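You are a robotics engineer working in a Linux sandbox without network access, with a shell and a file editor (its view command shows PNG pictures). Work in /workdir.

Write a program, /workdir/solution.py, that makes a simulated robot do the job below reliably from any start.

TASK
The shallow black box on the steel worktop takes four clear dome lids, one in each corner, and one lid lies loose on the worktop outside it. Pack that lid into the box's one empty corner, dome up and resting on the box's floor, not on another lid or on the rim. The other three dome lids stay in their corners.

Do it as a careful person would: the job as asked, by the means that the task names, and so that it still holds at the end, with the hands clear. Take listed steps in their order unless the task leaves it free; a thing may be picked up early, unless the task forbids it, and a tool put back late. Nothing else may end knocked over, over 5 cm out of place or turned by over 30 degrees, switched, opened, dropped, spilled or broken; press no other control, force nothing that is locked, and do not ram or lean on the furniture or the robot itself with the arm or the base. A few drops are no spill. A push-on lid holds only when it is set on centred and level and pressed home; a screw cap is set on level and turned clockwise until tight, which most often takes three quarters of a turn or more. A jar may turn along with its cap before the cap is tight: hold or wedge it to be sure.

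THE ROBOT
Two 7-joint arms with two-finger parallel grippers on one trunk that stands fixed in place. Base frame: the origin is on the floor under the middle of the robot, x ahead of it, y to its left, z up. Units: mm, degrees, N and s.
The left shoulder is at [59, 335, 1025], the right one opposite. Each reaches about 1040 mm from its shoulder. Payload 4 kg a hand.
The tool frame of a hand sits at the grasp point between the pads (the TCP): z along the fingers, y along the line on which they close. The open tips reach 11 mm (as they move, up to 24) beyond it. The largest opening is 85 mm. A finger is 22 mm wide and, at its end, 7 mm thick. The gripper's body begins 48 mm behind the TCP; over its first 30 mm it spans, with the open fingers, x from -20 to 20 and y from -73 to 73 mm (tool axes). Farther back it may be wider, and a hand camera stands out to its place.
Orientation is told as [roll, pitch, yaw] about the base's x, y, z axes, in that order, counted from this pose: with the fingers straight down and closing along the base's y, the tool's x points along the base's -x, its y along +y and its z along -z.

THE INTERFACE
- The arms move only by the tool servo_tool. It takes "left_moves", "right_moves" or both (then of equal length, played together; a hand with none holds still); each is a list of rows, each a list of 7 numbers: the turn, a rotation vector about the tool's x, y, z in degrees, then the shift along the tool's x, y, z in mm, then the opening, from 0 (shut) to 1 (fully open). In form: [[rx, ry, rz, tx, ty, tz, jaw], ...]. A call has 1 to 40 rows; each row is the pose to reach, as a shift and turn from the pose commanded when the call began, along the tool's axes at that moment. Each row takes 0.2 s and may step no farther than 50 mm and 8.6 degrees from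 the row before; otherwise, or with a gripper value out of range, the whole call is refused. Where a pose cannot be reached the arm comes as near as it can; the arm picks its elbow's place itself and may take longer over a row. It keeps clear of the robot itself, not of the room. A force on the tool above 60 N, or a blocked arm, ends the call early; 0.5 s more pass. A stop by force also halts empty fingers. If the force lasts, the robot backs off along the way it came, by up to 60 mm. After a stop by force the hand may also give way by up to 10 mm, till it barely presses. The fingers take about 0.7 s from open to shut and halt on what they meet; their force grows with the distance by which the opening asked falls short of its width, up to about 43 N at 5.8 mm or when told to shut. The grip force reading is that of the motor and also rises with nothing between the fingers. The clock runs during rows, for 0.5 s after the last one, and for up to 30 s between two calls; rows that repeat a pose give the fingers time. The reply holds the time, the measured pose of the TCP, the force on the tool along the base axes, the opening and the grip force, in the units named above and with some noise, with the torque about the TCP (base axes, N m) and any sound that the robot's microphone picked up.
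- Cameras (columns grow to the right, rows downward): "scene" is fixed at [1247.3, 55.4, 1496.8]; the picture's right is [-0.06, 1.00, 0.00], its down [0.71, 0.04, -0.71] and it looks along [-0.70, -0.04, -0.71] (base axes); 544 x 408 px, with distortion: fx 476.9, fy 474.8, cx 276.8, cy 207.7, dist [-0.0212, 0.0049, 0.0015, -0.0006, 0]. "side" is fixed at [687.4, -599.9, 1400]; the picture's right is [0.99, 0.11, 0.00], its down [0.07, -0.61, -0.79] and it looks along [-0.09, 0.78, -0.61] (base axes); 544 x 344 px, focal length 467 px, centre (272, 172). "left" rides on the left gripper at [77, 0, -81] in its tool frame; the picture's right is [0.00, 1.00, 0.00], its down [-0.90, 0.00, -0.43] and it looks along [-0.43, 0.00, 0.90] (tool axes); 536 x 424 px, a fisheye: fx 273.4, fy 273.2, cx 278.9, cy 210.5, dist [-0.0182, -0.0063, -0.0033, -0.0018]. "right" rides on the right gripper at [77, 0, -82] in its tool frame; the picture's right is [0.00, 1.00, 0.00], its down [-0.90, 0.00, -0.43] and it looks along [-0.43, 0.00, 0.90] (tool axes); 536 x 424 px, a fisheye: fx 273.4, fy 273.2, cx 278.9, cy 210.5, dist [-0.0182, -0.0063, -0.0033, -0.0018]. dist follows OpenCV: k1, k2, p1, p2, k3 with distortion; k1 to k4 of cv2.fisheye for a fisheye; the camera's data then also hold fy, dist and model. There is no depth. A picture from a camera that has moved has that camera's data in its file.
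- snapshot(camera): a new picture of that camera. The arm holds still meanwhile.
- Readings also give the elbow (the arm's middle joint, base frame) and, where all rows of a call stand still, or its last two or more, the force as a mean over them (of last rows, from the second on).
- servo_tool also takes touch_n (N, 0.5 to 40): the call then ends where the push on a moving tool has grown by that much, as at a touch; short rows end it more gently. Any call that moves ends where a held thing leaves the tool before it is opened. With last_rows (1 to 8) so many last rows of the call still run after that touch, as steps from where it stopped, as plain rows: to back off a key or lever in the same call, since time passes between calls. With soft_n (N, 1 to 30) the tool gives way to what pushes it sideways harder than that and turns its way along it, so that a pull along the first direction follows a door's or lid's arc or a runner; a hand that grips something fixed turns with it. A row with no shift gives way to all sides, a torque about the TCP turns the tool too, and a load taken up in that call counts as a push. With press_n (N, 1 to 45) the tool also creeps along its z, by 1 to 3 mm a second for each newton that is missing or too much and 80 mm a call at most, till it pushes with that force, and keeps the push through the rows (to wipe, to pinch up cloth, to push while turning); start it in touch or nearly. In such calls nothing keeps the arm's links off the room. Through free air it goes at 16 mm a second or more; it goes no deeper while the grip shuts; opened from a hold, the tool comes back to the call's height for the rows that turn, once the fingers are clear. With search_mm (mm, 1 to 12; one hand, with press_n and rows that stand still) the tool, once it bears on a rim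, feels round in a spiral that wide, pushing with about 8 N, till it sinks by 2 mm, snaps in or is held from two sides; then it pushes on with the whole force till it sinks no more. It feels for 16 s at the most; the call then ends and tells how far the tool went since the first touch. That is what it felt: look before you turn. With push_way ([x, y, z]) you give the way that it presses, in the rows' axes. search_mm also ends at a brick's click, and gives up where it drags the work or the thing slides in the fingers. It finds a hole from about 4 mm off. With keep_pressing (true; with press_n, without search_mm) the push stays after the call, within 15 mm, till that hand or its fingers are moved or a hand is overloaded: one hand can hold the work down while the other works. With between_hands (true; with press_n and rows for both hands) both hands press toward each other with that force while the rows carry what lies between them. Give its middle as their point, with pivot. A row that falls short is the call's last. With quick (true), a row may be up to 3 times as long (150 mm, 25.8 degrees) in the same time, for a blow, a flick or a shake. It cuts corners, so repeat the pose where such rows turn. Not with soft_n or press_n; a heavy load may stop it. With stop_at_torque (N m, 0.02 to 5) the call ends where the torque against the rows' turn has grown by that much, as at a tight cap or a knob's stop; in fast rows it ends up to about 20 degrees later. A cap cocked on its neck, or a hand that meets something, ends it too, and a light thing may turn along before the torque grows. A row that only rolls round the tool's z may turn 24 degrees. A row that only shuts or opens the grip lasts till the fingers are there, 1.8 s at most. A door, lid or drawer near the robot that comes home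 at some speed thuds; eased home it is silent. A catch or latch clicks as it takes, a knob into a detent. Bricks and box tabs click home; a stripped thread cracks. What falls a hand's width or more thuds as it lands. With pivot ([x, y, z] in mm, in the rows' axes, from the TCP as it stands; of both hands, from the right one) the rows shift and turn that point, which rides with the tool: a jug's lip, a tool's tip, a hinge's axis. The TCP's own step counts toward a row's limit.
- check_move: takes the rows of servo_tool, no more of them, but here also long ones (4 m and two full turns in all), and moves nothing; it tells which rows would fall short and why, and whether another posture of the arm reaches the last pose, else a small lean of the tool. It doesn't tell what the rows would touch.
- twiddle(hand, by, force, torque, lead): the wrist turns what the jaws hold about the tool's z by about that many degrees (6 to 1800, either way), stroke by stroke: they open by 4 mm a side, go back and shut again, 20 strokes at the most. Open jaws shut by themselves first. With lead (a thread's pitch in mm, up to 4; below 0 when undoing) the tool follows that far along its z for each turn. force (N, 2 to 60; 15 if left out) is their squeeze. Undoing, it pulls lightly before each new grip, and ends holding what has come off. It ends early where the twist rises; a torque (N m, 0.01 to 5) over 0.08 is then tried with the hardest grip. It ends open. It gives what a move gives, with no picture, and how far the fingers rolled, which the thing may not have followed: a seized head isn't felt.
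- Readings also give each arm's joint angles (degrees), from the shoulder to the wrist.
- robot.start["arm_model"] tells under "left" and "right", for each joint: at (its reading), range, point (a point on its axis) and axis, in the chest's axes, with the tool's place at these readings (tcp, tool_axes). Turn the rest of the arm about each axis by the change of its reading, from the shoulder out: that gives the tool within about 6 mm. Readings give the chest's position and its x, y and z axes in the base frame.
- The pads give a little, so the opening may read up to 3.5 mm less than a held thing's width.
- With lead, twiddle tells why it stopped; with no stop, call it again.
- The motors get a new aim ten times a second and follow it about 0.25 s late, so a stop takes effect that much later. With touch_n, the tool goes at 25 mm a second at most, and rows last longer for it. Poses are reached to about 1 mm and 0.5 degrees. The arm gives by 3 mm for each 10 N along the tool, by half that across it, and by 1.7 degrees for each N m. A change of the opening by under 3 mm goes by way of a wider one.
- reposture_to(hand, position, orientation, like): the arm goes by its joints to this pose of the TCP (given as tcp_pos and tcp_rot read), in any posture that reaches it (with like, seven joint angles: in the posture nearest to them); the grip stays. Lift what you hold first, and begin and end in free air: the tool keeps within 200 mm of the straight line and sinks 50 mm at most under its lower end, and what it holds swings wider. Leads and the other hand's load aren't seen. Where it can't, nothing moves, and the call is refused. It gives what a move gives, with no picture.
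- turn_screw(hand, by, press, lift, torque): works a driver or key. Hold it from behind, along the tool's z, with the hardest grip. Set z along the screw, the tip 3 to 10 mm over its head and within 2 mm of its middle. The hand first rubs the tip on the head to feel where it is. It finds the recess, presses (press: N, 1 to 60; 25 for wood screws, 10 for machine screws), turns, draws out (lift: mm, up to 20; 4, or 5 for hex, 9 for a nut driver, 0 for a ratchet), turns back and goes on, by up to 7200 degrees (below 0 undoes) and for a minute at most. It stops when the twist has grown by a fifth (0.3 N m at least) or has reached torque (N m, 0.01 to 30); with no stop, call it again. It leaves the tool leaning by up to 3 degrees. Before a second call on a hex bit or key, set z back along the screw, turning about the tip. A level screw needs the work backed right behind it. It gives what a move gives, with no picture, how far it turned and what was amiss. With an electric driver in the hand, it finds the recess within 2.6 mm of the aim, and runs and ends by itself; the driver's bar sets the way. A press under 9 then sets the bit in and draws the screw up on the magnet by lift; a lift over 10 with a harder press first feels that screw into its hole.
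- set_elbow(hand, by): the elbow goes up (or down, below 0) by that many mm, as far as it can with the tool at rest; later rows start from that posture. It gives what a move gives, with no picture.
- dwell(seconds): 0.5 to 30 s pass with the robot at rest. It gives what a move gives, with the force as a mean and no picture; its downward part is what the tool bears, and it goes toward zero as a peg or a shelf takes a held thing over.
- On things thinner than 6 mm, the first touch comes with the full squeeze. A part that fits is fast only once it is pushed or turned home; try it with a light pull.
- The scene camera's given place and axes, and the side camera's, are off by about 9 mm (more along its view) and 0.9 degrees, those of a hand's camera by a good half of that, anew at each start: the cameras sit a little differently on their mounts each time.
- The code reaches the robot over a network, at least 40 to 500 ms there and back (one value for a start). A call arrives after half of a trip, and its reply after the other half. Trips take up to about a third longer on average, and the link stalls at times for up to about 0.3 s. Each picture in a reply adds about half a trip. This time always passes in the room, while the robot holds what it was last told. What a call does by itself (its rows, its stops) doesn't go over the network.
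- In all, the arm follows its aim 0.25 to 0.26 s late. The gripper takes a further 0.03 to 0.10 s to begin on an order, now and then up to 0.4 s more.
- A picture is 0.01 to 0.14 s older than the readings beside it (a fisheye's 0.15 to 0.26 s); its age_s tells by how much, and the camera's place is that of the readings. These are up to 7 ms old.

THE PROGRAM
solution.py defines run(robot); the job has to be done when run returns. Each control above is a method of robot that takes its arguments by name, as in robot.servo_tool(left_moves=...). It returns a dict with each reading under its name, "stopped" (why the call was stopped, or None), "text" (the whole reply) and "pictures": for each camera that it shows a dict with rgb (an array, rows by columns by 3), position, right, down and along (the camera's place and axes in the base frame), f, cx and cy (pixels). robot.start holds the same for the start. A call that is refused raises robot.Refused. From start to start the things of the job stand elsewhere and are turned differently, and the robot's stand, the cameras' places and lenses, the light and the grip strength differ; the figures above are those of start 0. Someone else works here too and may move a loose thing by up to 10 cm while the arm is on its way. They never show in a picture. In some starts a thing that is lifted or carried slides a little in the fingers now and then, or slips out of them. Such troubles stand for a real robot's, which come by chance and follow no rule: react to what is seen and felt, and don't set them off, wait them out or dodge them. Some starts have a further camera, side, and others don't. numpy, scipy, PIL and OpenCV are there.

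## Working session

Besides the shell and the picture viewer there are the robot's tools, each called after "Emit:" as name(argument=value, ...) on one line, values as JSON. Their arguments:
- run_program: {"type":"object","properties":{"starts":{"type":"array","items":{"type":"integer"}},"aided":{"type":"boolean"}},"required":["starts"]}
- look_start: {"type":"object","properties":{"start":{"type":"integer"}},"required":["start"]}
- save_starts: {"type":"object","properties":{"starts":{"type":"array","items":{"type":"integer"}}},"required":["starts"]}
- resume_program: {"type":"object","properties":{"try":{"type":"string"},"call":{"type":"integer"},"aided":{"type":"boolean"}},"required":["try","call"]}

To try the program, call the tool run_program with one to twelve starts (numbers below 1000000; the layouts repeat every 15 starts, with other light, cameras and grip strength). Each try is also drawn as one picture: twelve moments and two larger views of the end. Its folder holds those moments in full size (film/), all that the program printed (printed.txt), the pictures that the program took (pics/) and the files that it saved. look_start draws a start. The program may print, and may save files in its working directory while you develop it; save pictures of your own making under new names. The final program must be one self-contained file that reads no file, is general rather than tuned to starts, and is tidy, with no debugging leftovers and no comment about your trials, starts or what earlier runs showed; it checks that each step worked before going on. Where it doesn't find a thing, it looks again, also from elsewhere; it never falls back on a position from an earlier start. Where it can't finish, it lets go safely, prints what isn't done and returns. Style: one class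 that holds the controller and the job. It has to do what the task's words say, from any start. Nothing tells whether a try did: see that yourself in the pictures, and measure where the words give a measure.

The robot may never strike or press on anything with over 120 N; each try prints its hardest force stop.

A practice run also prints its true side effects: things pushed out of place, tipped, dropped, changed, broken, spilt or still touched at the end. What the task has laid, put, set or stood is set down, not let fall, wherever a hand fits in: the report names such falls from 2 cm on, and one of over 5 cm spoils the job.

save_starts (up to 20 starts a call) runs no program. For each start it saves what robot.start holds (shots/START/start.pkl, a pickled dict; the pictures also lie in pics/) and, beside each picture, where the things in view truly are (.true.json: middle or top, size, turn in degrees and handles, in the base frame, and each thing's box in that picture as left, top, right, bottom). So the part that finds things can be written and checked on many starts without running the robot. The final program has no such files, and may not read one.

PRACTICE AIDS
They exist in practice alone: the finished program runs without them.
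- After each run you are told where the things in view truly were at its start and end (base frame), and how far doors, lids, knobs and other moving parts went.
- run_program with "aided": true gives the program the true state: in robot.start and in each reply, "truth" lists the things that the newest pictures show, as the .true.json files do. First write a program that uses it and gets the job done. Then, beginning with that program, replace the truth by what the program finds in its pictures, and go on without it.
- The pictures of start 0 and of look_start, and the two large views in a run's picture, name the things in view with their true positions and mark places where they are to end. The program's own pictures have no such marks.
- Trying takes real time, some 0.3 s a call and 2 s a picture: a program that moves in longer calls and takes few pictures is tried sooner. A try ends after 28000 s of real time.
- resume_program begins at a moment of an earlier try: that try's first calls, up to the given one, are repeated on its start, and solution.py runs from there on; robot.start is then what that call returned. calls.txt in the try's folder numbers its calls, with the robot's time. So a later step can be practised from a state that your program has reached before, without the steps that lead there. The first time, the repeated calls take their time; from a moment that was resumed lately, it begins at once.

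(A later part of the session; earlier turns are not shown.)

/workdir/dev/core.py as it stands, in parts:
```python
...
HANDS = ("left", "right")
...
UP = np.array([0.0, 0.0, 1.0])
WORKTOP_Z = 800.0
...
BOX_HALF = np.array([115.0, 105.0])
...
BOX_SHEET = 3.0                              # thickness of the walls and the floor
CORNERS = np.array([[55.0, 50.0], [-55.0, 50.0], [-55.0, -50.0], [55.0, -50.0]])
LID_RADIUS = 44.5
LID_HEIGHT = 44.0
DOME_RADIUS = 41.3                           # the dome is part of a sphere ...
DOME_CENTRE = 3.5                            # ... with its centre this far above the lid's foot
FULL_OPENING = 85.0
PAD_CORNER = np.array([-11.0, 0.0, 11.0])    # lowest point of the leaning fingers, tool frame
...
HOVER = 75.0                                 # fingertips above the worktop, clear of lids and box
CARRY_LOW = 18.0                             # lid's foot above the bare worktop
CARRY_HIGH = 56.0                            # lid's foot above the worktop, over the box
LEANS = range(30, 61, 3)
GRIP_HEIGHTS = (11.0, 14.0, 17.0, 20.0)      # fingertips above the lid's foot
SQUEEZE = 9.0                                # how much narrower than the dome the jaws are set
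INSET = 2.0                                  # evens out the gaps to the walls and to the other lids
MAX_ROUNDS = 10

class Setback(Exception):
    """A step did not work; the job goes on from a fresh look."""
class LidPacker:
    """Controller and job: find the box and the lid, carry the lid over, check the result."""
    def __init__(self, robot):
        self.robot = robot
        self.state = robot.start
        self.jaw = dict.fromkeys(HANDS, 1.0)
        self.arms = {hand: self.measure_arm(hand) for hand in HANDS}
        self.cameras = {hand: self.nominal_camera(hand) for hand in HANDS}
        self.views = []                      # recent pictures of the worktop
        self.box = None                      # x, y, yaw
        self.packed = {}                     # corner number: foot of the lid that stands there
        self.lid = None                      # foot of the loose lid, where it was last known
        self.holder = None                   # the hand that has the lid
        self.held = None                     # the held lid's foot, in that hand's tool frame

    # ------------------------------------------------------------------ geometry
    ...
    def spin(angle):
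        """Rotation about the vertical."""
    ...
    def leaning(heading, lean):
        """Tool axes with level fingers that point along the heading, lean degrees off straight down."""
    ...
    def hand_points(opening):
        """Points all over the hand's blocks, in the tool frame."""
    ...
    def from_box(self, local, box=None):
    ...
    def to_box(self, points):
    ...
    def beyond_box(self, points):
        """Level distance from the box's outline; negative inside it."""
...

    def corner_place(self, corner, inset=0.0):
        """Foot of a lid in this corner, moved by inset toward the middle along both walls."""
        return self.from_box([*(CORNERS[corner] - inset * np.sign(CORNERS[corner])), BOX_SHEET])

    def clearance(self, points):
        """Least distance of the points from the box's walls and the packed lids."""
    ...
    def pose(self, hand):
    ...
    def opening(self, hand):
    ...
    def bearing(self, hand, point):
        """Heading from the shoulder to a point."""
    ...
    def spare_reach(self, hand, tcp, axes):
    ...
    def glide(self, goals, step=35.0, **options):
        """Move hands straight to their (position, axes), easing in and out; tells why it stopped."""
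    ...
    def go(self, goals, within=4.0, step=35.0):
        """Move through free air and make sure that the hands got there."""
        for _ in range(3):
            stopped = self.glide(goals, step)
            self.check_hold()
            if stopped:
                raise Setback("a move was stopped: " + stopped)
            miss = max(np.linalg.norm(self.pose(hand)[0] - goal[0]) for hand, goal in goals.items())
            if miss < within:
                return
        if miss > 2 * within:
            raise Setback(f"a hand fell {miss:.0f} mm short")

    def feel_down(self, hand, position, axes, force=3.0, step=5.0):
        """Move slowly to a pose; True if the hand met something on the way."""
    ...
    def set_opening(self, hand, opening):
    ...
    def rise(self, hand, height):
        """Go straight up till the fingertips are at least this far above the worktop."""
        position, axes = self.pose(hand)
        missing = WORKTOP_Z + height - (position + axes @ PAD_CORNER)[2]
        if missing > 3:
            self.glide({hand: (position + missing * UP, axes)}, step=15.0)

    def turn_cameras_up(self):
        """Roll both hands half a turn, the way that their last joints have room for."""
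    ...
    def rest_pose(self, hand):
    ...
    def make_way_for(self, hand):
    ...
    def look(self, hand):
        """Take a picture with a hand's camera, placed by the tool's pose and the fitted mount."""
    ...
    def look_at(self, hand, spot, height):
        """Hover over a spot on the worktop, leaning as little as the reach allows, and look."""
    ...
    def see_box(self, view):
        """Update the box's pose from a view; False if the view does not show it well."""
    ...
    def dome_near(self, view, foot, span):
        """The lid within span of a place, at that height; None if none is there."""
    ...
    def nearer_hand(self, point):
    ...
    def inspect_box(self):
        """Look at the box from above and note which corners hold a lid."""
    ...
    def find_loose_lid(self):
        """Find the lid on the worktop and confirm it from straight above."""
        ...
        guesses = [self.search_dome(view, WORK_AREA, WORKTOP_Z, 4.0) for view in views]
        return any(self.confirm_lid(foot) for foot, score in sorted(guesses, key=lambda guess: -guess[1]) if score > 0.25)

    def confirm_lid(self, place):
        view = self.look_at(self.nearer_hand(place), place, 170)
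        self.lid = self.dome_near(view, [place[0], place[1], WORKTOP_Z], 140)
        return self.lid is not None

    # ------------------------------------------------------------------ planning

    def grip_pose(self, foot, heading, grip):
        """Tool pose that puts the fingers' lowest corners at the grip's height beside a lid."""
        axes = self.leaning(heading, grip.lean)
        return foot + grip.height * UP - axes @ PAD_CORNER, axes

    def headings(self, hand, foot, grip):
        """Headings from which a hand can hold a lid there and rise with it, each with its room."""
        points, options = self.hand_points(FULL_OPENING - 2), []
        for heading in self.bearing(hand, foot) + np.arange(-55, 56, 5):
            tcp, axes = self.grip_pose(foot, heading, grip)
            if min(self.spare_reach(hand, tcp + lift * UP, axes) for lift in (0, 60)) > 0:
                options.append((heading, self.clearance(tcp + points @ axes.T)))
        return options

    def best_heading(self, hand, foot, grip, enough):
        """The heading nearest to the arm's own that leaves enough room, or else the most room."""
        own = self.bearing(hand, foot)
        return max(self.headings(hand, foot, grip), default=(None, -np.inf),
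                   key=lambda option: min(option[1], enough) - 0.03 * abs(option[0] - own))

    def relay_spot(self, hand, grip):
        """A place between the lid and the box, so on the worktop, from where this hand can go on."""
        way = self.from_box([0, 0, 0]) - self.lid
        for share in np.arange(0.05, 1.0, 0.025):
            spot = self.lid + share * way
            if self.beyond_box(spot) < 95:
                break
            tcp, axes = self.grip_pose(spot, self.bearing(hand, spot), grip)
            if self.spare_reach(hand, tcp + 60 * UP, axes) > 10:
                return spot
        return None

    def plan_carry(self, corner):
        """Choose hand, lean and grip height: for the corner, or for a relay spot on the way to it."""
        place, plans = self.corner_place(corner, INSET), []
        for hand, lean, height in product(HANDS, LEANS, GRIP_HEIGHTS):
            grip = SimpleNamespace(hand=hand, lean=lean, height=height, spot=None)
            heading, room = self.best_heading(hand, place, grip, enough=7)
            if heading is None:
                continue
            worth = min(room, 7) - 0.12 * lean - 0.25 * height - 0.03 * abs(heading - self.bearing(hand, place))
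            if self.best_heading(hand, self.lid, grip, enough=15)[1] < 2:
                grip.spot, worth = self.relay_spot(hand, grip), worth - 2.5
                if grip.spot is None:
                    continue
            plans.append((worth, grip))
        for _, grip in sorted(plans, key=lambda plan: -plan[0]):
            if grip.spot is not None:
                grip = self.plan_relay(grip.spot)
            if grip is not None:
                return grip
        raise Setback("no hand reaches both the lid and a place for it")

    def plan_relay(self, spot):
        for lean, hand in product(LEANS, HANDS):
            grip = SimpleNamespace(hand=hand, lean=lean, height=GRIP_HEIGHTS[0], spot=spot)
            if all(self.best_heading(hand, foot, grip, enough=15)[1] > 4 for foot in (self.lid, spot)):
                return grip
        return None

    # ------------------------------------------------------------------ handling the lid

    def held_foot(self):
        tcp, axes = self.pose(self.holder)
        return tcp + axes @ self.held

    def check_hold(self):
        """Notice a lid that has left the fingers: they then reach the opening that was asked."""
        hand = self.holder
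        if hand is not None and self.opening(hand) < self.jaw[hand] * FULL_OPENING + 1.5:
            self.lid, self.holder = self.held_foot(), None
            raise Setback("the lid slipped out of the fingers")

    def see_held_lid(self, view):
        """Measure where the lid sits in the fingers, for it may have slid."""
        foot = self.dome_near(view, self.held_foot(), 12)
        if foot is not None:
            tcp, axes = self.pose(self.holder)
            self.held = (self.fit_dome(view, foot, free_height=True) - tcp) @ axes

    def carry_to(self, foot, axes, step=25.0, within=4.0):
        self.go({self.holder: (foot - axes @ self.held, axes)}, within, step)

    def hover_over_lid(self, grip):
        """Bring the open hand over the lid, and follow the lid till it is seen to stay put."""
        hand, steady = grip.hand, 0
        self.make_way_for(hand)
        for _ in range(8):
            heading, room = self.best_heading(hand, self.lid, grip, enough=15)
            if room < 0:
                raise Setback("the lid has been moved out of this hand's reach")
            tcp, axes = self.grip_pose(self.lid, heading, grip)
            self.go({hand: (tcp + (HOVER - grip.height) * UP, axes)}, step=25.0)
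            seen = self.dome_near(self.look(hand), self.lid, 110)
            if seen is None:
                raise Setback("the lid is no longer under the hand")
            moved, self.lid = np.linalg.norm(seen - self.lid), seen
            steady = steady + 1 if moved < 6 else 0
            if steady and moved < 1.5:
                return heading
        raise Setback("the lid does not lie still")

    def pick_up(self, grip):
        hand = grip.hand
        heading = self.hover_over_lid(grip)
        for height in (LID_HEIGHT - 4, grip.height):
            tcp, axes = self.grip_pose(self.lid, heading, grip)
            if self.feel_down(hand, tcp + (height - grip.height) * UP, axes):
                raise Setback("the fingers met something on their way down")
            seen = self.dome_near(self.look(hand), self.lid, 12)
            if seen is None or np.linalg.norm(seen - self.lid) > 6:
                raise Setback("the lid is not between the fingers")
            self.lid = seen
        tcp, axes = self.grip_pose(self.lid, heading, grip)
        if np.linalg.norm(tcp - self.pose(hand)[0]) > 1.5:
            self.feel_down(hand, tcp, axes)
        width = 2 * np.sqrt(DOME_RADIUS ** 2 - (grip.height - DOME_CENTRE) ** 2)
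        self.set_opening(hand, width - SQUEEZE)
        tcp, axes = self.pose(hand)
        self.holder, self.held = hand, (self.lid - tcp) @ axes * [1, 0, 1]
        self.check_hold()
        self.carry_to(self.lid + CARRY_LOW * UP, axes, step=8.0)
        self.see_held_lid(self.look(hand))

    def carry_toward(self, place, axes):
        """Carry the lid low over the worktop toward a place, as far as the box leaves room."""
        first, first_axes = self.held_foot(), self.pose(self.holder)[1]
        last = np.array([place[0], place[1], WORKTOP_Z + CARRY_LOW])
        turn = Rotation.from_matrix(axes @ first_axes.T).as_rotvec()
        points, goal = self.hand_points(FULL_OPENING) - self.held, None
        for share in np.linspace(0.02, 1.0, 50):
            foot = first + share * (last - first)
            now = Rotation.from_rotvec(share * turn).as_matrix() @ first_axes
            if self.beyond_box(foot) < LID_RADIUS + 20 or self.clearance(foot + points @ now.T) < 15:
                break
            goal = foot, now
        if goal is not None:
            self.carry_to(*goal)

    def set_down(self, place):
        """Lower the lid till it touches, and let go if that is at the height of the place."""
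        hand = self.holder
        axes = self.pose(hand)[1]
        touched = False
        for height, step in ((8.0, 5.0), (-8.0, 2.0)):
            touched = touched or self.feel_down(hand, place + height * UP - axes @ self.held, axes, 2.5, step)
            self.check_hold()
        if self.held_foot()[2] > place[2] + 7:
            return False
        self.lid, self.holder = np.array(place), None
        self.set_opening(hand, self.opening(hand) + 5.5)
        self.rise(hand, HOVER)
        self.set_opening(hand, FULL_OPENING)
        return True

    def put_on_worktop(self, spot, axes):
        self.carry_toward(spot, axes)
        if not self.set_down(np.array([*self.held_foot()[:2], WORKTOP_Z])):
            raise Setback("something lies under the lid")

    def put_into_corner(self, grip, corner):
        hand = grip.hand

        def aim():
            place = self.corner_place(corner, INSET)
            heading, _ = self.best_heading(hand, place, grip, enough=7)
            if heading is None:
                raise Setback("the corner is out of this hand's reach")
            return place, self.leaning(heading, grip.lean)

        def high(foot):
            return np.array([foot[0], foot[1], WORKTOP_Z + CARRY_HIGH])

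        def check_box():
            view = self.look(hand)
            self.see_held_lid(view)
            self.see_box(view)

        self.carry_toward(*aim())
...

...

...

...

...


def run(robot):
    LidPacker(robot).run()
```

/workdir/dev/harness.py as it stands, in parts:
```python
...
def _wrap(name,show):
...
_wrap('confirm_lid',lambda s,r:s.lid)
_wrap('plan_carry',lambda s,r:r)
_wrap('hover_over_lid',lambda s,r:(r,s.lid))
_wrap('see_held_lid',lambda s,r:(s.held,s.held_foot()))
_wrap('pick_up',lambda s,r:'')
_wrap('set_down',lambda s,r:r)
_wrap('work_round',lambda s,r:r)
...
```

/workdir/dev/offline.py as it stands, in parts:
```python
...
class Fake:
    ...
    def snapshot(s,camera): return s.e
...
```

```bash
cd /workdir/dev; cp core.py core_v1.py; python - <<'EOF'
s=open('core.py').read()
a=s.index("    # ------------------------------------------------------------------ planning")
b=s.index("def run(robot):")
new='''    # ------------------------------------------------------------------ planning

    def free_place(self, corner):
        """The foot in an empty corner that keeps the widest gap to the walls and the other lids."""
        shifts = np.array(list(product(np.arange(-12, 12.1, 0.5), repeat=2)))
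        local = CORNERS[corner] + shifts
        feet = self.from_box(np.c_[local, np.full(len(local), BOX_SHEET)])
        gap = (BOX_HALF - BOX_SHEET - np.abs(local)).min(1) - LID_RADIUS
        for foot in self.packed.values():
            gap = np.minimum(gap, np.linalg.norm(feet - foot, axis=1) - 2 * LID_RADIUS)
        return feet[np.argmax(gap - 0.05 * np.linalg.norm(shifts, axis=1))]

    def grip_pose(self, foot, heading, grip):
        """Tool pose that puts the fingers' lowest corners at the grip's height beside a lid."""
        axes = self.leaning(heading, grip.lean)
        return foot + grip.height * UP - axes @ PAD_CORNER, axes

    def best_heading(self, grip, foot, enough, wanted=None):
        """A heading from which the grip can hold a lid there and rise with it, and its room.

        Of those with enough room it is the nearest to the one wanted, by default the arm's own.
        """
        own = self.bearing(grip.hand, foot)
        wanted = own if wanted is None else wanted
        points, options = self.hand_points(FULL_OPENING - 2), []
        for heading in own + np.arange(-55, 56, 5):
            tcp, axes = self.grip_pose(foot, heading, grip)
            if min(self.spare_reach(grip.hand, tcp + lift * UP, axes) for lift in (0, 60)) > 0:
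                options.append((heading, self.clearance(tcp + points @ axes.T)))
        return max(options, default=(None, -np.inf),
                   key=lambda option: min(option[1], enough) - 0.03 * abs(option[0] - wanted))

    def relay_spot(self, grip):
        """A place on the worktop, between the lid and the box, from where this grip can go on."""
        way = self.from_box([0, 0, 0]) - self.lid
        for share in np.arange(0.05, 1.0, 0.025):
            spot = self.lid + share * way
            if self.beyond_box(spot) < 95:
                break
            tcp, axes = self.grip_pose(spot, self.bearing(grip.hand, spot), grip)
            if self.spare_reach(grip.hand, tcp + 60 * UP, axes) > 10:
                return spot
        return None

    def plan_grip(self):
        """Choose hand, lean and grip height: for the corner, or for a relay spot on the way to it."""
        place, plans = self.free_place(self.corner), []
        for hand, lean, height in product(HANDS, LEANS, GRIP_HEIGHTS):
            grip = SimpleNamespace(hand=hand, lean=lean, height=height, spot=None)
            heading, room = self.best_heading(grip, place, enough=7)
            if heading is None:
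                continue
            worth = min(room, 7) - 0.12 * lean - 0.25 * height - 0.03 * abs(heading - self.bearing(hand, place))
            if self.best_heading(grip, self.lid, enough=15)[1] < 2:
                grip.spot, worth = self.relay_spot(grip), worth - 2.5
                if grip.spot is None:
                    continue
            plans.append((worth, grip))
        for _, grip in sorted(plans, key=lambda plan: -plan[0]):
            if grip.spot is not None:
                grip = self.plan_relay(grip.spot)
            if grip is not None:
                return grip
        raise Setback("no hand reaches both the lid and a place for it")

    def plan_relay(self, spot):
        for lean, hand in product(LEANS, HANDS):
            grip = SimpleNamespace(hand=hand, lean=lean, height=GRIP_HEIGHTS[0], spot=spot)
            if all(self.best_heading(grip, foot, enough=15)[1] > 4 for foot in (self.lid, spot)):
                return grip
        return None

    def passes_lids(self, first, last):
        """Whether a lid that goes from the first place to the last passes over a packed one."""
        line = np.linspace(first, last, 30)
        return any(np.linalg.norm((line - foot)[:, :2], axis=1).min() < 76 for foot in self.packed.values())

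    def plan_gate(self, place):
        """The place beside the box from where the lid has the shortest and freest way in."""
        start = self.held_foot()
        nearest, farthest = min(start[0], place[0]) - 15, max(start[0], place[0], 900) + 15
        options = []
        for angle in range(0, 360, 5):
            ray = place + np.outer(np.arange(0, 400, 2), self.spin(angle)[:, 0])
            gate = ray[np.argmax(self.beyond_box(ray) > GATE)]
            free = self.beyond_box(np.linspace(start, gate, 30)).min() > min(GATE, self.beyond_box(start)) - 3
            if free and nearest < gate[0] < farthest and self.best_heading(self.grip, gate, 0)[0] is not None:
                cost = np.linalg.norm(gate - place) + 0.2 * np.linalg.norm(gate - start)
                options.append((cost + 100 * self.passes_lids(gate, place), gate))
        return min(options, key=lambda option: option[0], default=(0, start))[1]

    # ------------------------------------------------------------------ handling the lid

    def held_foot(self):
        tcp, axes = self.pose(self.grip.hand)
        return tcp + axes @ self.grip.offset

    def held_axes(self):
        return self.pose(self.grip.hand)[1]

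    def check_hold(self):
        """Notice a lid that has slid down in the fingers or out of them: the fingers close in."""
        grip = self.grip
        if grip is None:
            return
        width = self.opening(grip.hand)
        if width < GRIP_OPENING + 2.5 or self.state[grip.hand + "_finger_force"] < 3:
            self.lid, self.grip = self.held_foot(), None
            raise Setback("the lid slipped out of the fingers")
        if width < grip.width - 2.5:
            height = DOME_CENTRE + np.sqrt(max(DOME_RADIUS ** 2 - width ** 2 / 4, 0))
            grip.offset = grip.offset - (height - grip.height) * UP @ self.held_axes()
            grip.height, grip.width, grip.firm = height, width, False
            raise Setback("the lid slid in the fingers")

    def carry_to(self, foot, height, axes, step=25.0, within=4.0):
        """Bring the held lid over a place, with its foot at a height above the worktop."""
        goal = np.array([foot[0], foot[1], WORKTOP_Z + height])
        if np.linalg.norm(goal - self.held_foot()) > within or not np.allclose(axes, self.held_axes(), atol=0.03):
            self.go({self.grip.hand: (goal - axes @ self.grip.offset, axes)}, within, step)

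    def axes_over(self, place, enough, wanted=None):
        heading, _ = self.best_heading(self.grip, place, enough, wanted)
        if heading is None:
            raise Setback("a place for the lid is out of this hand's reach")
        return self.leaning(heading, self.grip.lean)

    def hover_over_lid(self, grip):
        """Bring the open hand over the lid, and follow the lid till it is seen to stay put."""
        hand, steady = grip.hand, 0
        self.make_way_for(hand)
        for _ in range(8):
            heading, room = self.best_heading(grip, self.lid, enough=15)
            if room < 0:
                raise Setback("the lid has been moved out of this hand's reach")
            tcp, axes = self.grip_pose(self.lid, heading, grip)
            self.go({hand: (tcp + (HOVER - grip.height) * UP, axes)}, step=25.0)
            seen = self.dome_near(self.look(hand), self.lid, 110)
            if seen is None:
                raise Setback("the lid is no longer under the hand")
            moved, self.lid = np.linalg.norm(seen - self.lid), seen
            steady = steady + 1 if moved < 6 else 0
            if steady and moved < 1.5:
                return heading
        raise Setback("the lid does not lie still")

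    def pick_up(self, grip):
        hand = grip.hand
        heading = self.hover_over_lid(grip)
        tcp, axes = self.grip_pose(self.lid, heading, grip)
        self.go({hand: (tcp + (LID_HEIGHT + 6 - grip.height) * UP, axes)}, step=10.0)
        seen = self.dome_near(self.look(hand), self.lid, 12)
        if seen is None or np.linalg.norm(seen - self.lid) > 6:
            raise Setback("the lid is not between the fingers")
        self.lid = seen
        tcp, axes = self.grip_pose(self.lid, heading, grip)
        for _ in range(2):
            if self.feel_down(hand, tcp, axes):
                raise Setback("the fingers met something on their way down")
            if np.linalg.norm(tcp - self.pose(hand)[0]) < 1.5:
                break
        self.set_opening(hand, GRIP_OPENING)
        tcp, axes = self.pose(hand)
        grip.offset = (self.lid - tcp) @ axes * [1, 0, 1]
        grip.width, grip.firm = self.opening(hand), True
        self.grip = grip
        self.check_hold()
        self.carry_to(self.lid, CARRY_LOW, axes, step=8.0)

    def carry_low(self, place, axes):
        """Carry the lid just above the worktop toward a place, as far as the box leaves room."""
        first, first_axes = self.held_foot(), self.held_axes()
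        last = np.array([place[0], place[1], WORKTOP_Z + CARRY_LOW])
        turn = Rotation.from_matrix(axes @ first_axes.T).as_rotvec()
        points, goal = self.hand_points(FULL_OPENING) - self.grip.offset, None
        for share in np.linspace(0.02, 1.0, 50):
            foot = first + share * (last - first)
            now = Rotation.from_rotvec(share * turn).as_matrix() @ first_axes
            if self.beyond_box(foot) < LID_RADIUS + 10 or self.clearance(foot + points @ now.T) < 7:
                break
            goal = foot, CARRY_LOW, now
        if goal is not None:
            self.carry_to(*goal)

    def lower_onto(self, floor):
        """Lower the lid straight down till it touches; True if that is at this height."""
        hand, foot, axes = self.grip.hand, self.held_foot(), self.held_axes()
        for height, step in ((floor + 8, 5.0), (floor - 8, 2.0)):
            if height < self.held_foot()[2]:
                goal = np.array([foot[0], foot[1], height]) - axes @ self.grip.offset
                touched = self.feel_down(hand, goal, axes, 2.5, step)
                self.check_hold()
                if touched:
                    break
        return self.held_foot()[2] < floor + 7

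    def let_go(self):
        hand = self.grip.hand
        self.lid, self.grip = self.held_foot(), None
        self.set_opening(hand, self.opening(hand) + 5.5)
        self.rise(hand, HOVER)
        self.set_opening(hand, FULL_OPENING)

    def put_on_worktop(self):
        """Set the lid down at its relay spot, or at once if it needs a fresh grip."""
        if self.grip.firm:
            self.carry_low(self.grip.spot, self.axes_over(self.grip.spot, enough=15))
        self.lower_onto(WORKTOP_Z)
        self.let_go()

    def put_into_corner(self):
        hand = self.grip.hand
        place = self.free_place(self.corner)
        if self.beyond_box(self.held_foot()) > LID_RADIUS - 2:
            gate = self.plan_gate(place)
            axes = self.axes_over(gate, 0, wanted=self.best_heading(self.grip, place, enough=7)[0])
            self.carry_low(gate, axes)
            self.carry_to(self.held_foot(), OVER_RIM, self.held_axes(), step=10.0)
            self.carry_to(gate, OVER_RIM, axes, within=2.5)
        for _ in range(4):
            height = OVER_LIDS if self.passes_lids(self.held_foot(), place) else OVER_RIM
            self.carry_to(self.held_foot(), height, self.held_axes(), step=10.0, within=2.5)
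            axes = self.axes_over(place, enough=7)
            self.carry_to(place, height, axes)
            self.see_box(self.look(hand))
            place = self.free_place(self.corner)
            if np.linalg.norm((place - self.held_foot())[:2]) < 12:
                self.carry_to(place, height, axes, step=8.0, within=1.5)
                if self.lower_onto(place[2]):
                    self.let_go()
                    return
        raise Setback("the lid does not go down into the corner")

    # ------------------------------------------------------------------ the job

    def free_hands(self):
        for hand in HANDS:
            if self.jaw[hand] < 1.0:
                self.set_opening(hand, FULL_OPENING)
            self.rise(hand, HOVER)

    def work_round(self):
        """Bring the lid one step nearer to its corner; True once the box is seen to be packed."""
        if self.grip is None:
            self.free_hands()
            self.inspect_box()
            if len(self.packed) == 4:
                return True
            self.corner = min(set(range(4)) - set(self.packed))
            self.find_loose_lid()
            self.pick_up(self.plan_grip())
        over_worktop = self.beyond_box(self.held_foot()) > LID_RADIUS + 3
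        if over_worktop and (self.grip.spot is not None or not self.grip.firm):
            self.put_on_worktop()
        else:
            self.put_into_corner()
        return False

    def withdraw(self):
        """Set down a lid that is still held, and take the hands away."""
        if self.grip is not None:
            self.lower_onto(WORKTOP_Z)
            self.let_go()
        self.free_hands()
        for hand in HANDS:
            self.rise(hand, 150)
        self.go({hand: self.rest_pose(hand) for hand in HANDS}, within=30)

    def attempt(self, step):
        """What a step returns, or None after a setback."""
        try:
            return step()
        except (Setback, self.robot.Refused) as setback:
            print("Setback:", setback)
            return None

    def run(self):
        self.turn_cameras_up()
        done = any(self.attempt(self.work_round) for _ in range(MAX_ROUNDS))
        self.attempt(self.withdraw)
        print("Done: four lids stand in the box." if done else "Not done: the lid is not packed into its corner.")


'''
s=s[:a]+new+s[b:]
s=s.replace('''CARRY_HIGH = 56.0                            # lid's foot above the worktop, over the box
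''','''OVER_RIM = 43.0                              # ... and above the worktop when it crosses a wall
OVER_LIDS = 54.0                             # ... or the packed lids
GATE = 64.0                                  # how far from the box the lid rises to cross its wall
''')
s=s.replace('''SQUEEZE = 9.0                                # how much narrower than the dome the jaws are set
INSET = 2.0                                  # evens out the gaps to the walls and to the other lids
''','''GRIP_OPENING = 62.0                          # narrow enough to catch a dome that slides
''')
s=s.replace('''        self.holder = None                   # the hand that has the lid
        self.held = None                     # the held lid's foot, in that hand's tool frame
''','''        self.corner = None                   # number of the empty corner
        self.grip = None                     # how the lid is held, while it is
''')
s=s.replace('''    def corner_place(self, corner, inset=0.0):
        """Foot of a lid in this corner, moved by inset toward the middle along both walls."""
        return self.from_box([*(CORNERS[corner] - inset * np.sign(CORNERS[corner])), BOX_SHEET])
''','''    def corner_place(self, corner):
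        return self.from_box([*CORNERS[corner], BOX_SHEET])
''')
s=s.replace('''        position, axes = self.pose(hand)
        missing = WORKTOP_Z + height - (position + axes @ PAD_CORNER)[2]
        if missing > 3:
            self.glide({hand: (position + missing * UP, axes)}, step=15.0)
''','''        for _ in range(3):
            position, axes = self.pose(hand)
            missing = WORKTOP_Z + height - (position + axes @ PAD_CORNER)[2]
            if missing < 5 or not self.glide({hand: (position + missing * UP, axes)}, step=15.0):
                return
''')
open('core.py','w').write(s)
h=open('harness.py').read()
h=h.replace("_wrap('plan_carry'","_wrap('plan_gate',lambda s,r:(r,s.to_box(r)))\n_wrap('plan_grip'").replace("_wrap('see_held_lid',lambda s,r:(s.held,s.held_foot()))\n","").replace("_wrap('set_down',lambda s,r:r)","_wrap('lower_onto',lambda s,r:(r,s.held_foot()))")
open('harness.py','w').write(h)
EOF
cat > x_cross.py <<'EOF'

class _End(Exception): pass
_lower=LidPacker.lower_onto; _gate=LidPacker.plan_gate
def _g(self,place):
    self.gate=_gate(self,place); return self.gate
LidPacker.plan_gate=_g
def _l(self,floor):
    if floor==WORKTOP_Z or not self.grip.firm: return _lower(self,floor)
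    hand=self.grip.hand; place=self.held_foot(); axes=self.held_axes(); H=round(place[2]-800); H=OVER_LIDS if H>48 else OVER_RIM
    u=(self.gate-place)[:2]; u/=np.linalg.norm(u); g=self.gate-np.r_[u*20,0]; p=place+np.r_[u*12,0]
    info=f"H{H:.0f} len{np.linalg.norm((g-p)[:2]):.0f} ang{np.degrees(np.arccos(abs(axes[:2,1]@u))):.0f}"
    for k in range(40):
        try: self.carry_to(p if k%2 else g,H,axes)
        except Setback as e:
            o=self.robot.r.snapshot(camera=hand)
            c=self.held_foot() if self.grip else self.lid
            def rest(o):
                T=[t for t in o['truth'] if t['name']=='dome lid']
                loose=max(T,key=lambda t:min(np.linalg.norm(np.array(t['centre'])-f-22*UP) for f in self.packed.values()))
                return self.to_box(loose['centre']).round(),loose['tilt'],[round(min(np.linalg.norm(np.array(t['centre'])-f-22*UP) for t in T)) for f in self.packed.values()]
            print(info,'k',k,str(e)[8:15],'op',self.opening(hand),'at',self.to_box(c)[:2].round(),'corner',CORNERS[self.corner],*rest(o)[:2],end=' ')
            if self.grip: print(); raise
            self.free_hands(); mid=self.from_box([0,0,0]); h2=self.nearer_hand(mid)
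            self.look_at(h2,mid,220); r=rest(self.robot.r.snapshot(camera=h2)); print('->',*r)
            if XSTOP:
                c=self.from_box(r[0])
                for dy,ht in ((-70,170),(70,170),(0,130)): self.look_at(hand,c+[0,dy,0],ht)
                raise _End
            LidPacker.lower_onto=_lower
            raise
    print('no slip'); raise _End
LidPacker.lower_onto=_l
_run=run
def run(robot):
    try: _run(robot)
    except _End: pass
EOF
(cat core.py harness.py; echo XSTOP=1; cat x_cross.py) > ../solution.py
```

```text
(no output)
```

Emit:
run_program(starts=[2,3,5,7,12,13,14], aided=true)

```text
start 2: the program ran to its end; ended at 241 s after 104 calls; force stops 0; side effects: dome lid was pushed out of place; picture: runs/017_start2/film.png
truly, at the start (base frame, mm): dome lid middle [803.0, -130.0, 822.0], turned -83.0 degrees; lid caddy middle [773.0, 253.0, 818.0], turned -176.0 degrees; dome lid middle [715.0, 299.0, 825.0], turned -176.0 degrees; dome lid middle [722.0, 199.0, 825.0], turned -176.0 degrees; dome lid middle [831.0, 207.0, 825.0], turned -176.0 degrees; coffee cup middle [761.0, -587.0, 834.0], turned -178.0 degrees
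truly, at the end (base frame, mm): dome lid middle [817.0, 306.0, 834.0], turned -96.0 degrees; lid caddy middle [773.0, 253.0, 818.0], turned -176.0 degrees; dome lid middle [715.0, 299.0, 825.0], turned -176.0 degrees; dome lid middle [722.0, 199.0, 825.0], turned -176.0 degrees; coffee cup middle [761.0, -587.0, 834.0], turned -178.0 degrees; dome lid middle [818.0, 309.0, 825.0], turned 174.0 degrees
truly, parts that move: kettle switch turns from 0 (shut) to 14 (open) degrees: 0 at the start, 0 to 0 on the way, 0 at the end; kettle lid turns from 0 (shut) to 82 (open) degrees: -0 at the start, -0 to -0 on the way, -0 at the end
H54 len186 ang53 k 0 ell 36  op 78.2 at [  39. -114.] corner [55. 50.] [  39. -114.   76.] 1 
Setback: a hand fell 36 mm short
Setback: the lid slid in the fingers
Setback: the lid does not go down into the corner
Setback: no hand reaches both the lid and a place for it
Setback: no hand reaches both the lid and a place for it
Setback: no hand reaches both the lid and a place for it
Setback: no hand reaches both the lid and a place for it
Setback: no hand reaches both the lid and a place for it
Setback: no hand reaches both the lid and a place for it
Not done: the lid is not packed into its corner.

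start 3: the program ran to its end; ended at 110 s after 46 calls; force stops 0; side effects: none; picture: runs/017_start3/film.png
truly, at the start (base frame, mm): dome lid middle [766.0, -25.0, 822.0], turned -31.0 degrees; lid caddy middle [808.0, 373.0, 818.0], turned 120.0 degrees; dome lid middle [737.0, 395.0, 825.0], turned 120.0 degrees; dome lid middle [793.0, 300.0, 825.0], turned 120.0 degrees; dome lid middle [824.0, 446.0, 825.0], turned 120.0 degrees; coffee cup middle [811.0, -537.0, 834.0], turned -178.0 degrees
truly, at the end (base frame, mm): dome lid middle [881.0, 351.0, 825.0], turned 9.0 degrees; lid caddy middle [808.0, 373.0, 818.0], turned 120.0 degrees; dome lid middle [737.0, 395.0, 825.0], turned 120.0 degrees; dome lid middle [793.0, 300.0, 825.0], turned 120.0 degrees; dome lid middle [824.0, 446.0, 825.0], turned 120.0 degrees; coffee cup middle [811.0, -537.0, 834.0], turned -178.0 degrees
truly, parts that move: kettle switch turns from 0 (shut) to 14 (open) degrees: 0 at the start, 0 to 0 on the way, 0 at the end; kettle lid turns from 0 (shut) to 82 (open) degrees: -0 at the start, -0 to -0 on the way, -0 at the end
Setback: the lid has been moved out of this hand's reach
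H43 len98 ang24 k 1 slid in op 72.9 at [-66. -45.] corner [-55. -50.] [-68. -47.  55.] 1 
Setback: the lid slid in the fingers
Done: four lids stand in the box.

start 5: the program ran to its end; ended at 551 s after 225 calls; force stops 0; side effects: lid caddy was pushed out of place; picture: runs/017_start5/film.png
truly, at the start (base frame, mm): dome lid middle [853.0, -204.0, 822.0], turned 100.0 degrees; lid caddy middle [901.0, 291.0, 818.0], turned -11.0 degrees; dome lid middle [857.0, 351.0, 825.0], turned -11.0 degrees
truly, at the end (base frame, mm): dome lid middle [764.0, 1.0, 822.0], turned 170.0 degrees; lid caddy middle [893.0, 232.0, 818.0], turned -9.0 degrees; dome lid middle [848.0, 292.0, 825.0], turned -10.0 degrees; coffee cup middle [861.0, -537.0, 834.0], turned -178.0 degrees
truly, parts that move: kettle switch turns from 0 (shut) to 14 (open) degrees: 0 at the start, 0 to 0 on the way, 0 at the end; kettle lid turns from 0 (shut) to 82 (open) degrees: -0 at the start, -0 to -0 on the way, -0 at the end; top bar cabinet drawer slides from 0 (shut) to 475 (open) mm: 0 at the start, 0 to 0 on the way, 0 at the end; second bar cabinet drawer slides from 0 (shut) to 475 (open) mm: 0 at the start, 0 to 0 on the way, 0 at the end
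Setback: the lid slid in the fingers
H43 len90 ang39 k 0 slid in op 68.6 at [ 44. 149.] corner [55. 50.] [ 44. 148.  57.] 5 
Setback: the lid slid in the fingers
Setback: the lid slipped out of the fingers
Setback: the loose lid was not found
Setback: the loose lid was not found
Setback: the loose lid was not found
Setback: the loose lid was not found
Setback: the loose lid was not found
Setback: the loose lid was not found
Not done: the lid is not packed into its corner.

start 7: the program ran to its end; ended at 137 s after 50 calls; force stops 0; side effects: none; picture: runs/017_start7/film.png
truly, at the start (base frame, mm): dome lid middle [797.0, -180.0, 822.0], turned -99.0 degrees; lid caddy middle [866.0, 116.0, 818.0], turned 95.0 degrees; dome lid middle [811.0, 166.0, 825.0], turned 95.0 degrees; dome lid middle [821.0, 57.0, 825.0], turned 95.0 degrees
truly, at the end (base frame, mm): dome lid middle [920.0, 68.0, 825.0], turned -85.0 degrees; lid caddy middle [866.0, 116.0, 818.0], turned 95.0 degrees
truly, parts that move: kettle switch turns from 0 (shut) to 14 (open) degrees: 0 at the start, 0 to 0 on the way, 0 at the end; kettle lid turns from 0 (shut) to 82 (open) degrees: -0 at the start, -0 to -0 on the way, -0 at the end
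Setback: the lid has been moved out of this hand's reach
H43 len109 ang8 k 4 slid in op 71.9 at [-161.   -7.] corner [-55. -50.] [-162.   -7.   55.] 6 
Setback: the lid slid in the fingers
Done: four lids stand in the box.

start 12: the program ran to its end; ended at 153 s after 89 calls; force stops 0; side effects: none; picture: runs/017_start12/film.png
truly, at the start (base frame, mm): dome lid middle [802.0, 63.0, 822.0], turned -37.0 degrees; lid caddy middle [832.0, 321.0, 818.0], turned 94.0 degrees; dome lid middle [779.0, 373.0, 825.0], turned 94.0 degrees; dome lid middle [786.0, 263.0, 825.0], turned 94.0 degrees
truly, at the end (base frame, mm): dome lid middle [880.0, 312.0, 825.0], turned -17.0 degrees; lid caddy middle [832.0, 364.0, 818.0], turned 94.0 degrees; dome lid middle [778.0, 413.0, 825.0], turned 94.0 degrees; dome lid middle [786.0, 304.0, 825.0], turned 94.0 degrees; coffee cup middle [811.0, -587.0, 834.0], turned -178.0 degrees; dome lid middle [878.0, 420.0, 825.0], turned 94.0 degrees
truly, parts that move: kettle switch turns from 0 (shut) to 14 (open) degrees: 0 at the start, 0 to 0 on the way, 0 at the end; kettle lid turns from 0 (shut) to 82 (open) degrees: -0 at the start, -0 to -0 on the way, -0 at the end
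Setback: the lid slid in the fingers
Setback: the lid slid in the fingers
H43 len100 ang4 k 13 slid in op 72.6 at [-62. -49.] corner [-55. -50.] [-65. -44.  59.] 8 
Setback: the lid slid in the fingers
Done: four lids stand in the box.

start 13: the program ran to its end; ended at 182 s after 92 calls; force stops 0; side effects: none; picture: runs/017_start13/film.png
truly, at the start (base frame, mm): dome lid middle [812.0, -91.0, 822.0], turned -71.0 degrees; lid caddy middle [830.0, 290.0, 818.0], turned -159.0 degrees; dome lid middle [761.0, 316.0, 825.0], turned -159.0 degrees; dome lid middle [797.0, 223.0, 825.0], turned -159.0 degrees
truly, at the end (base frame, mm): dome lid middle [874.0, 167.0, 844.0], turned -10.0 degrees; lid caddy middle [830.0, 290.0, 818.0], turned -159.0 degrees; dome lid middle [761.0, 317.0, 825.0], turned -159.0 degrees; dome lid middle [797.0, 224.0, 825.0], turned -159.0 degrees
truly, parts that move: kettle switch turns from 0 (shut) to 14 (open) degrees: 0 at the start, 0 to 0 on the way, 0 at the end; kettle lid turns from 0 (shut) to 82 (open) degrees: -0 at the start, -0 to -0 on the way, -0 at the end
Setback: the lid slid in the fingers
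Setback: the lid is no longer under the hand
Setback: the lid is no longer under the hand
Setback: the lid is no longer under the hand
Setback: the lid is no longer under the hand
Setback: the lid is no longer under the hand
Setback: the lid is no longer under the hand
Setback: the lid is no longer under the hand
Setback: the lid slipped out of the fingers
Not done: the lid is not packed into its corner.

start 14: the program ran to its end; ended at 140 s after 61 calls; force stops 0; side effects: none; picture: runs/017_start14/film.png
truly, at the start (base frame, mm): dome lid middle [785.0, -311.0, 822.0], turned 65.0 degrees; lid caddy middle [871.0, 220.0, 818.0], turned -96.0 degrees
truly, at the end (base frame, mm): dome lid middle [813.0, 177.0, 834.0], turned 177.0 degrees; lid caddy middle [871.0, 220.0, 818.0], turned -96.0 degrees; dome lid middle [816.0, 173.0, 825.0], turned -93.0 degrees; dome lid middle [915.0, 160.0, 825.0], turned -96.0 degrees; dome lid middle [927.0, 269.0, 825.0], turned -96.0 degrees; coffee dripper middle [1100.0, 116.0, 946.0], turned -160.0 degrees; glass coffee server middle [1095.0, 107.0, 856.0], turned -140.0 degrees; coffee cup middle [811.0, -587.0, 834.0], turned -178.0 degrees; kettle switch middle [1057.0, -117.0, 838.0], turned to 0.0 degrees (shut 0.0, open 14.0); right bar fridge door middle [782.0, 177.0, 490.0], turned to 0.0 degrees (shut 0.0, open 105.0)
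truly, parts that move: kettle switch turns from 0 (shut) to 14 (open) degrees: 0 at the start, 0 to 0 on the way, 0 at the end; kettle lid turns from 0 (shut) to 82 (open) degrees: -0 at the start, -0 to -0 on the way, -0 at the end; right bar fridge door turns from 0 (shut) to 105 (open) degrees: 0 at the start, 0 to 0 on the way, 0 at the end
Setback: the lid slipped out of the fingers
H54 len196 ang0 k 3 slipped op 62.2 at [-26.  43.] corner [55. 50.] [-48.  54.  34.] 10 -> [-48.  54.  34.] 10 [4, 3, 2]
```

```bash
cd /workdir; f(){ grep -v "see_packed\|op 8[45]" runs/017_start$1/trace.txt | cut -c1-175; }; echo ==2; f 2 | grep -A26 -m1 plan_gate; echo ==5; f 5 | grep -A3 -B2 "slid in" | head -24; echo ==12; f 12 | grep -A9 -B3 "op 72.6" | head -22
```

```text
==2
plan_gate (array([825. ,  86.7, 803. ]), array([  39. , -169.5,    3. ]))
  #21 t53.1 left 15 [826.8, 87.8, 845.3] [-0.3, 35.9, -148.2] op 78.2 22.8 F [0.0, 0.1, -0.7]  
  #22 t54.6 left 5 [827.1, 88.7, 869.3] [-0.2, 35.9, -148.2] op 78.2 23.1 F [0.5, -0.3, 0.8]  
  #23 t55.8 left 3 [826.8, 88.8, 880.9] [-0.2, 35.9, -148.2] op 78.2 23.1 F [0.2, -0.8, 0.3]  
  #24 t59.0 left 13 [825.4, 307.4, 881.5] [0.3, 36.0, -126.9] op 78.2 23.4 F [-0.9, 0.6, 0.4]  
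  #25 snap left pic8 [([824.0, 305.0, 876.0], 1, 854.0)]
see_box (False, array([774. , 253. ,   4.1]))
  #26 t62.3 left 12 [825.2, 154.9, 879.6] [0.4, 36.1, -127.0] op 78.2 22.7 F [0.2, -0.7, -0.6]  
  #27 t63.0 left 4 [823.9, 149.1, 880.1] [0.7, 36.0, -126.9] op 78.2 22.7 F [0.4, 0.3, 0.3]  
  #28 t63.8 left 4 [822.6, 144.7, 880.5] [1.0, 36.1, -126.9] op 78.2 22.5 F [0.2, -0.1, 0.6]  
work_round SETBACK a hand fell 36 mm short
  #29 t66.5 left 10 [827.7, 307.4, 879.7] [0.0, 35.9, -127.4] op 70.4 21.7 F [0.0, 0.7, -0.8]  
work_round SETBACK the lid slid in the fingers
  #30 t67.7 left 3 [827.4, 307.1, 884.0] [0.0, 35.9, -127.4] op 70.4 23.0 F [0.0, -0.4, 0.2]  
  #31 t72.3 left 20 [828.0, 303.0, 883.3] [-0.2, 36.0, 147.9] op 70.4 21.8 F [-0.1, -0.2, -0.8]  
  #32 snap left pic9 [([818.0, 306.0, 866.0], 8, 836.0), ([817.0, 298.0, 825.0], 0, 803.0)]
see_box (True, array([773.7, 253.4,   4.1]))
  #33 t73.6 left 3 [827.0, 303.5, 884.9] [-0.2, 36.1, 147.9] op 70.4 22.1 F [-0.4, -0.1, -0.2]  
  #34 t76.2 left 10 [827.6, 303.6, 854.4] [-0.1, 36.0, 147.5] op 70.4 22.0 F [-0.4, -0.5, -1.0] stopped in row 10 (left hand): the force on the tool changed by as much as was 
lower_onto (np.False_, array([825.4, 305.1, 813.4]))
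  #35 t77.8 left 5 [826.8, 303.4, 884.6] [-0.2, 36.0, 147.5] op 70.4 21.7 F [-0.1, -0.7, 0.2]  
  #36 snap left pic10 [([817.0, 307.0, 868.0], 8, 838.0), ([821.0, 310.0, 825.0], 0, 803.0)]
see_box (True, array([773.2, 252.9,   4.1]))
  #37 t80.7 left 10 [827.6, 303.9, 854.2] [-0.1, 36.0, 147.5] op 70.4 22.3 F [-0.5, 0.0, 1.2] stopped in row 10 (left hand): the force on the tool changed by as much as was as
lower_onto (np.False_, array([825.4, 305.4, 813.2]))
  #38 t82.3 left 5 [828.4, 303.4, 884.5] [-0.1, 36.0, 147.5] op 70.4 22.0 F [-0.2, -0.1, -0.2]  
  #39 snap left pic11 [([819.0, 307.0, 867.0], 8, 838.0), ([820.0, 310.0, 825.0], 0, 803.0)]
==5
pick_up 
  #22 t53.8 right 14 [880.7, 81.2, 844.0] [0.2, 45.3, -153.4] op 72.4 37.7 F [-0.3, 0.7, 0.1]  
work_round SETBACK the lid slid in the fingers
  #23 t55.8 right 9 [881.0, 80.9, 839.9] [0.2, 45.3, -153.4] op 72.4 37.7 F [-0.3, -0.4, 0.5] stopped in row 6 (right hand): the force on the tool changed by as much as was as
lower_onto (np.True_, array([881. ,  80.8, 799.9]))
  #24 t57.2 right 2 [881.8, 81.4, 839.6] [0.2, 45.3, -153.4] op 78.1 0.1 F [-0.3, -0.6, -0.1]  
--
  #46 t104.0 left 3 [841.1, 256.4, 871.5] [-0.3, 33.3, -146.3] op 75.1 42.3 F [0.2, -0.4, -0.3]  
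  #47 t106.2 left 7 [831.4, 154.8, 875.0] [-0.5, 33.2, -146.2] op 68.6 24.8 F [-1.9, 0.9, 2.7]  
work_round SETBACK the lid slid in the fingers
plan_gate (array([826.8, 133. , 803. ]), array([ 41.4, 169.2,   3. ]))
  #48 t108.2 left 3 [831.7, 155.0, 883.2] [-0.6, 33.1, -146.4] op 68.6 24.8 F [-0.4, -0.7, -0.6]  
  #49 t109.6 left 3 [830.4, 133.7, 886.1] [0.2, 32.9, -154.5] op 62.5 2.8 F [-0.1, -0.1, 0.2]  
==12
  #71 t126.4 left 7 [889.6, 163.5, 869.6] [0.5, 30.6, 176.1] op 79.8 23.6 F [-0.3, 1.4, -0.3]  
  #72 t128.4 left 7 [888.0, 262.7, 872.0] [0.5, 30.1, 176.3] op 79.8 23.8 F [0.0, 0.3, 0.5]  
  #73 t130.4 left 7 [889.3, 163.3, 870.1] [0.5, 30.1, 176.3] op 79.8 24.0 F [0.3, -0.4, -0.1]  
  #74 t132.4 left 7 [890.1, 261.9, 872.8] [1.1, 30.3, 176.6] op 72.6 22.4 F [0.4, -1.7, 3.1]  
work_round SETBACK the lid slid in the fingers
  #75 t133.7 left 3 [889.7, 262.0, 879.7] [0.9, 30.1, 176.5] op 72.6 22.2 F [0.3, -0.9, -0.7]  
  #76 t134.8 left 3 [889.3, 262.6, 883.1] [1.0, 30.5, 176.6] op 72.6 21.7 F [0.5, 0.7, 0.4]  
  #77 t136.1 left 3 [889.0, 274.8, 882.6] [0.3, 30.2, 176.2] op 72.6 21.2 F [-0.2, 0.3, 0.6]  
  #78 snap left pic20 [([880.0, 272.0, 869.0], 9, 838.0), ([786.0, 304.0, 825.0], 0, 803.0), ([878.0, 420.0, 825.0], 0, 803.0), ([778.0, 413.0, 825.0], 0, 803.0)]
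see_box (True, array([832.5, 363.5,  94.6]))
  #79 t138.3 left 4 [889.1, 318.6, 882.2] [0.1, 29.8, 178.7] op 72.5 22.2 F [0.7, 0.4, 0.0]  
  #80 snap left pic21 [([880.0, 316.0, 868.0], 9, 838.0)]
see_box (True, array([832.6, 362.9,  94.6]))
  #81 t141.1 left 10 [889.0, 318.4, 851.2] [0.1, 29.8, 178.6] op 72.5 22.4 F [-0.2, -1.2, 0.5]  
  #82 t143.1 left 12 [888.9, 318.8, 845.0] [0.1, 29.8, 178.6] op 72.5 21.2 F [0.1, 0.1, 0.0] stopped in row 7 (left hand): the force on the tool changed by as much as was aske
lower_onto (np.True_, array([884.1, 319.1, 805.3]))
  #83 t144.3 left 2 [888.9, 318.8, 845.1] [0.1, 29.8, 179.1] op 78.3 0.1 F [0.2, 0.2, 0.0]  
```

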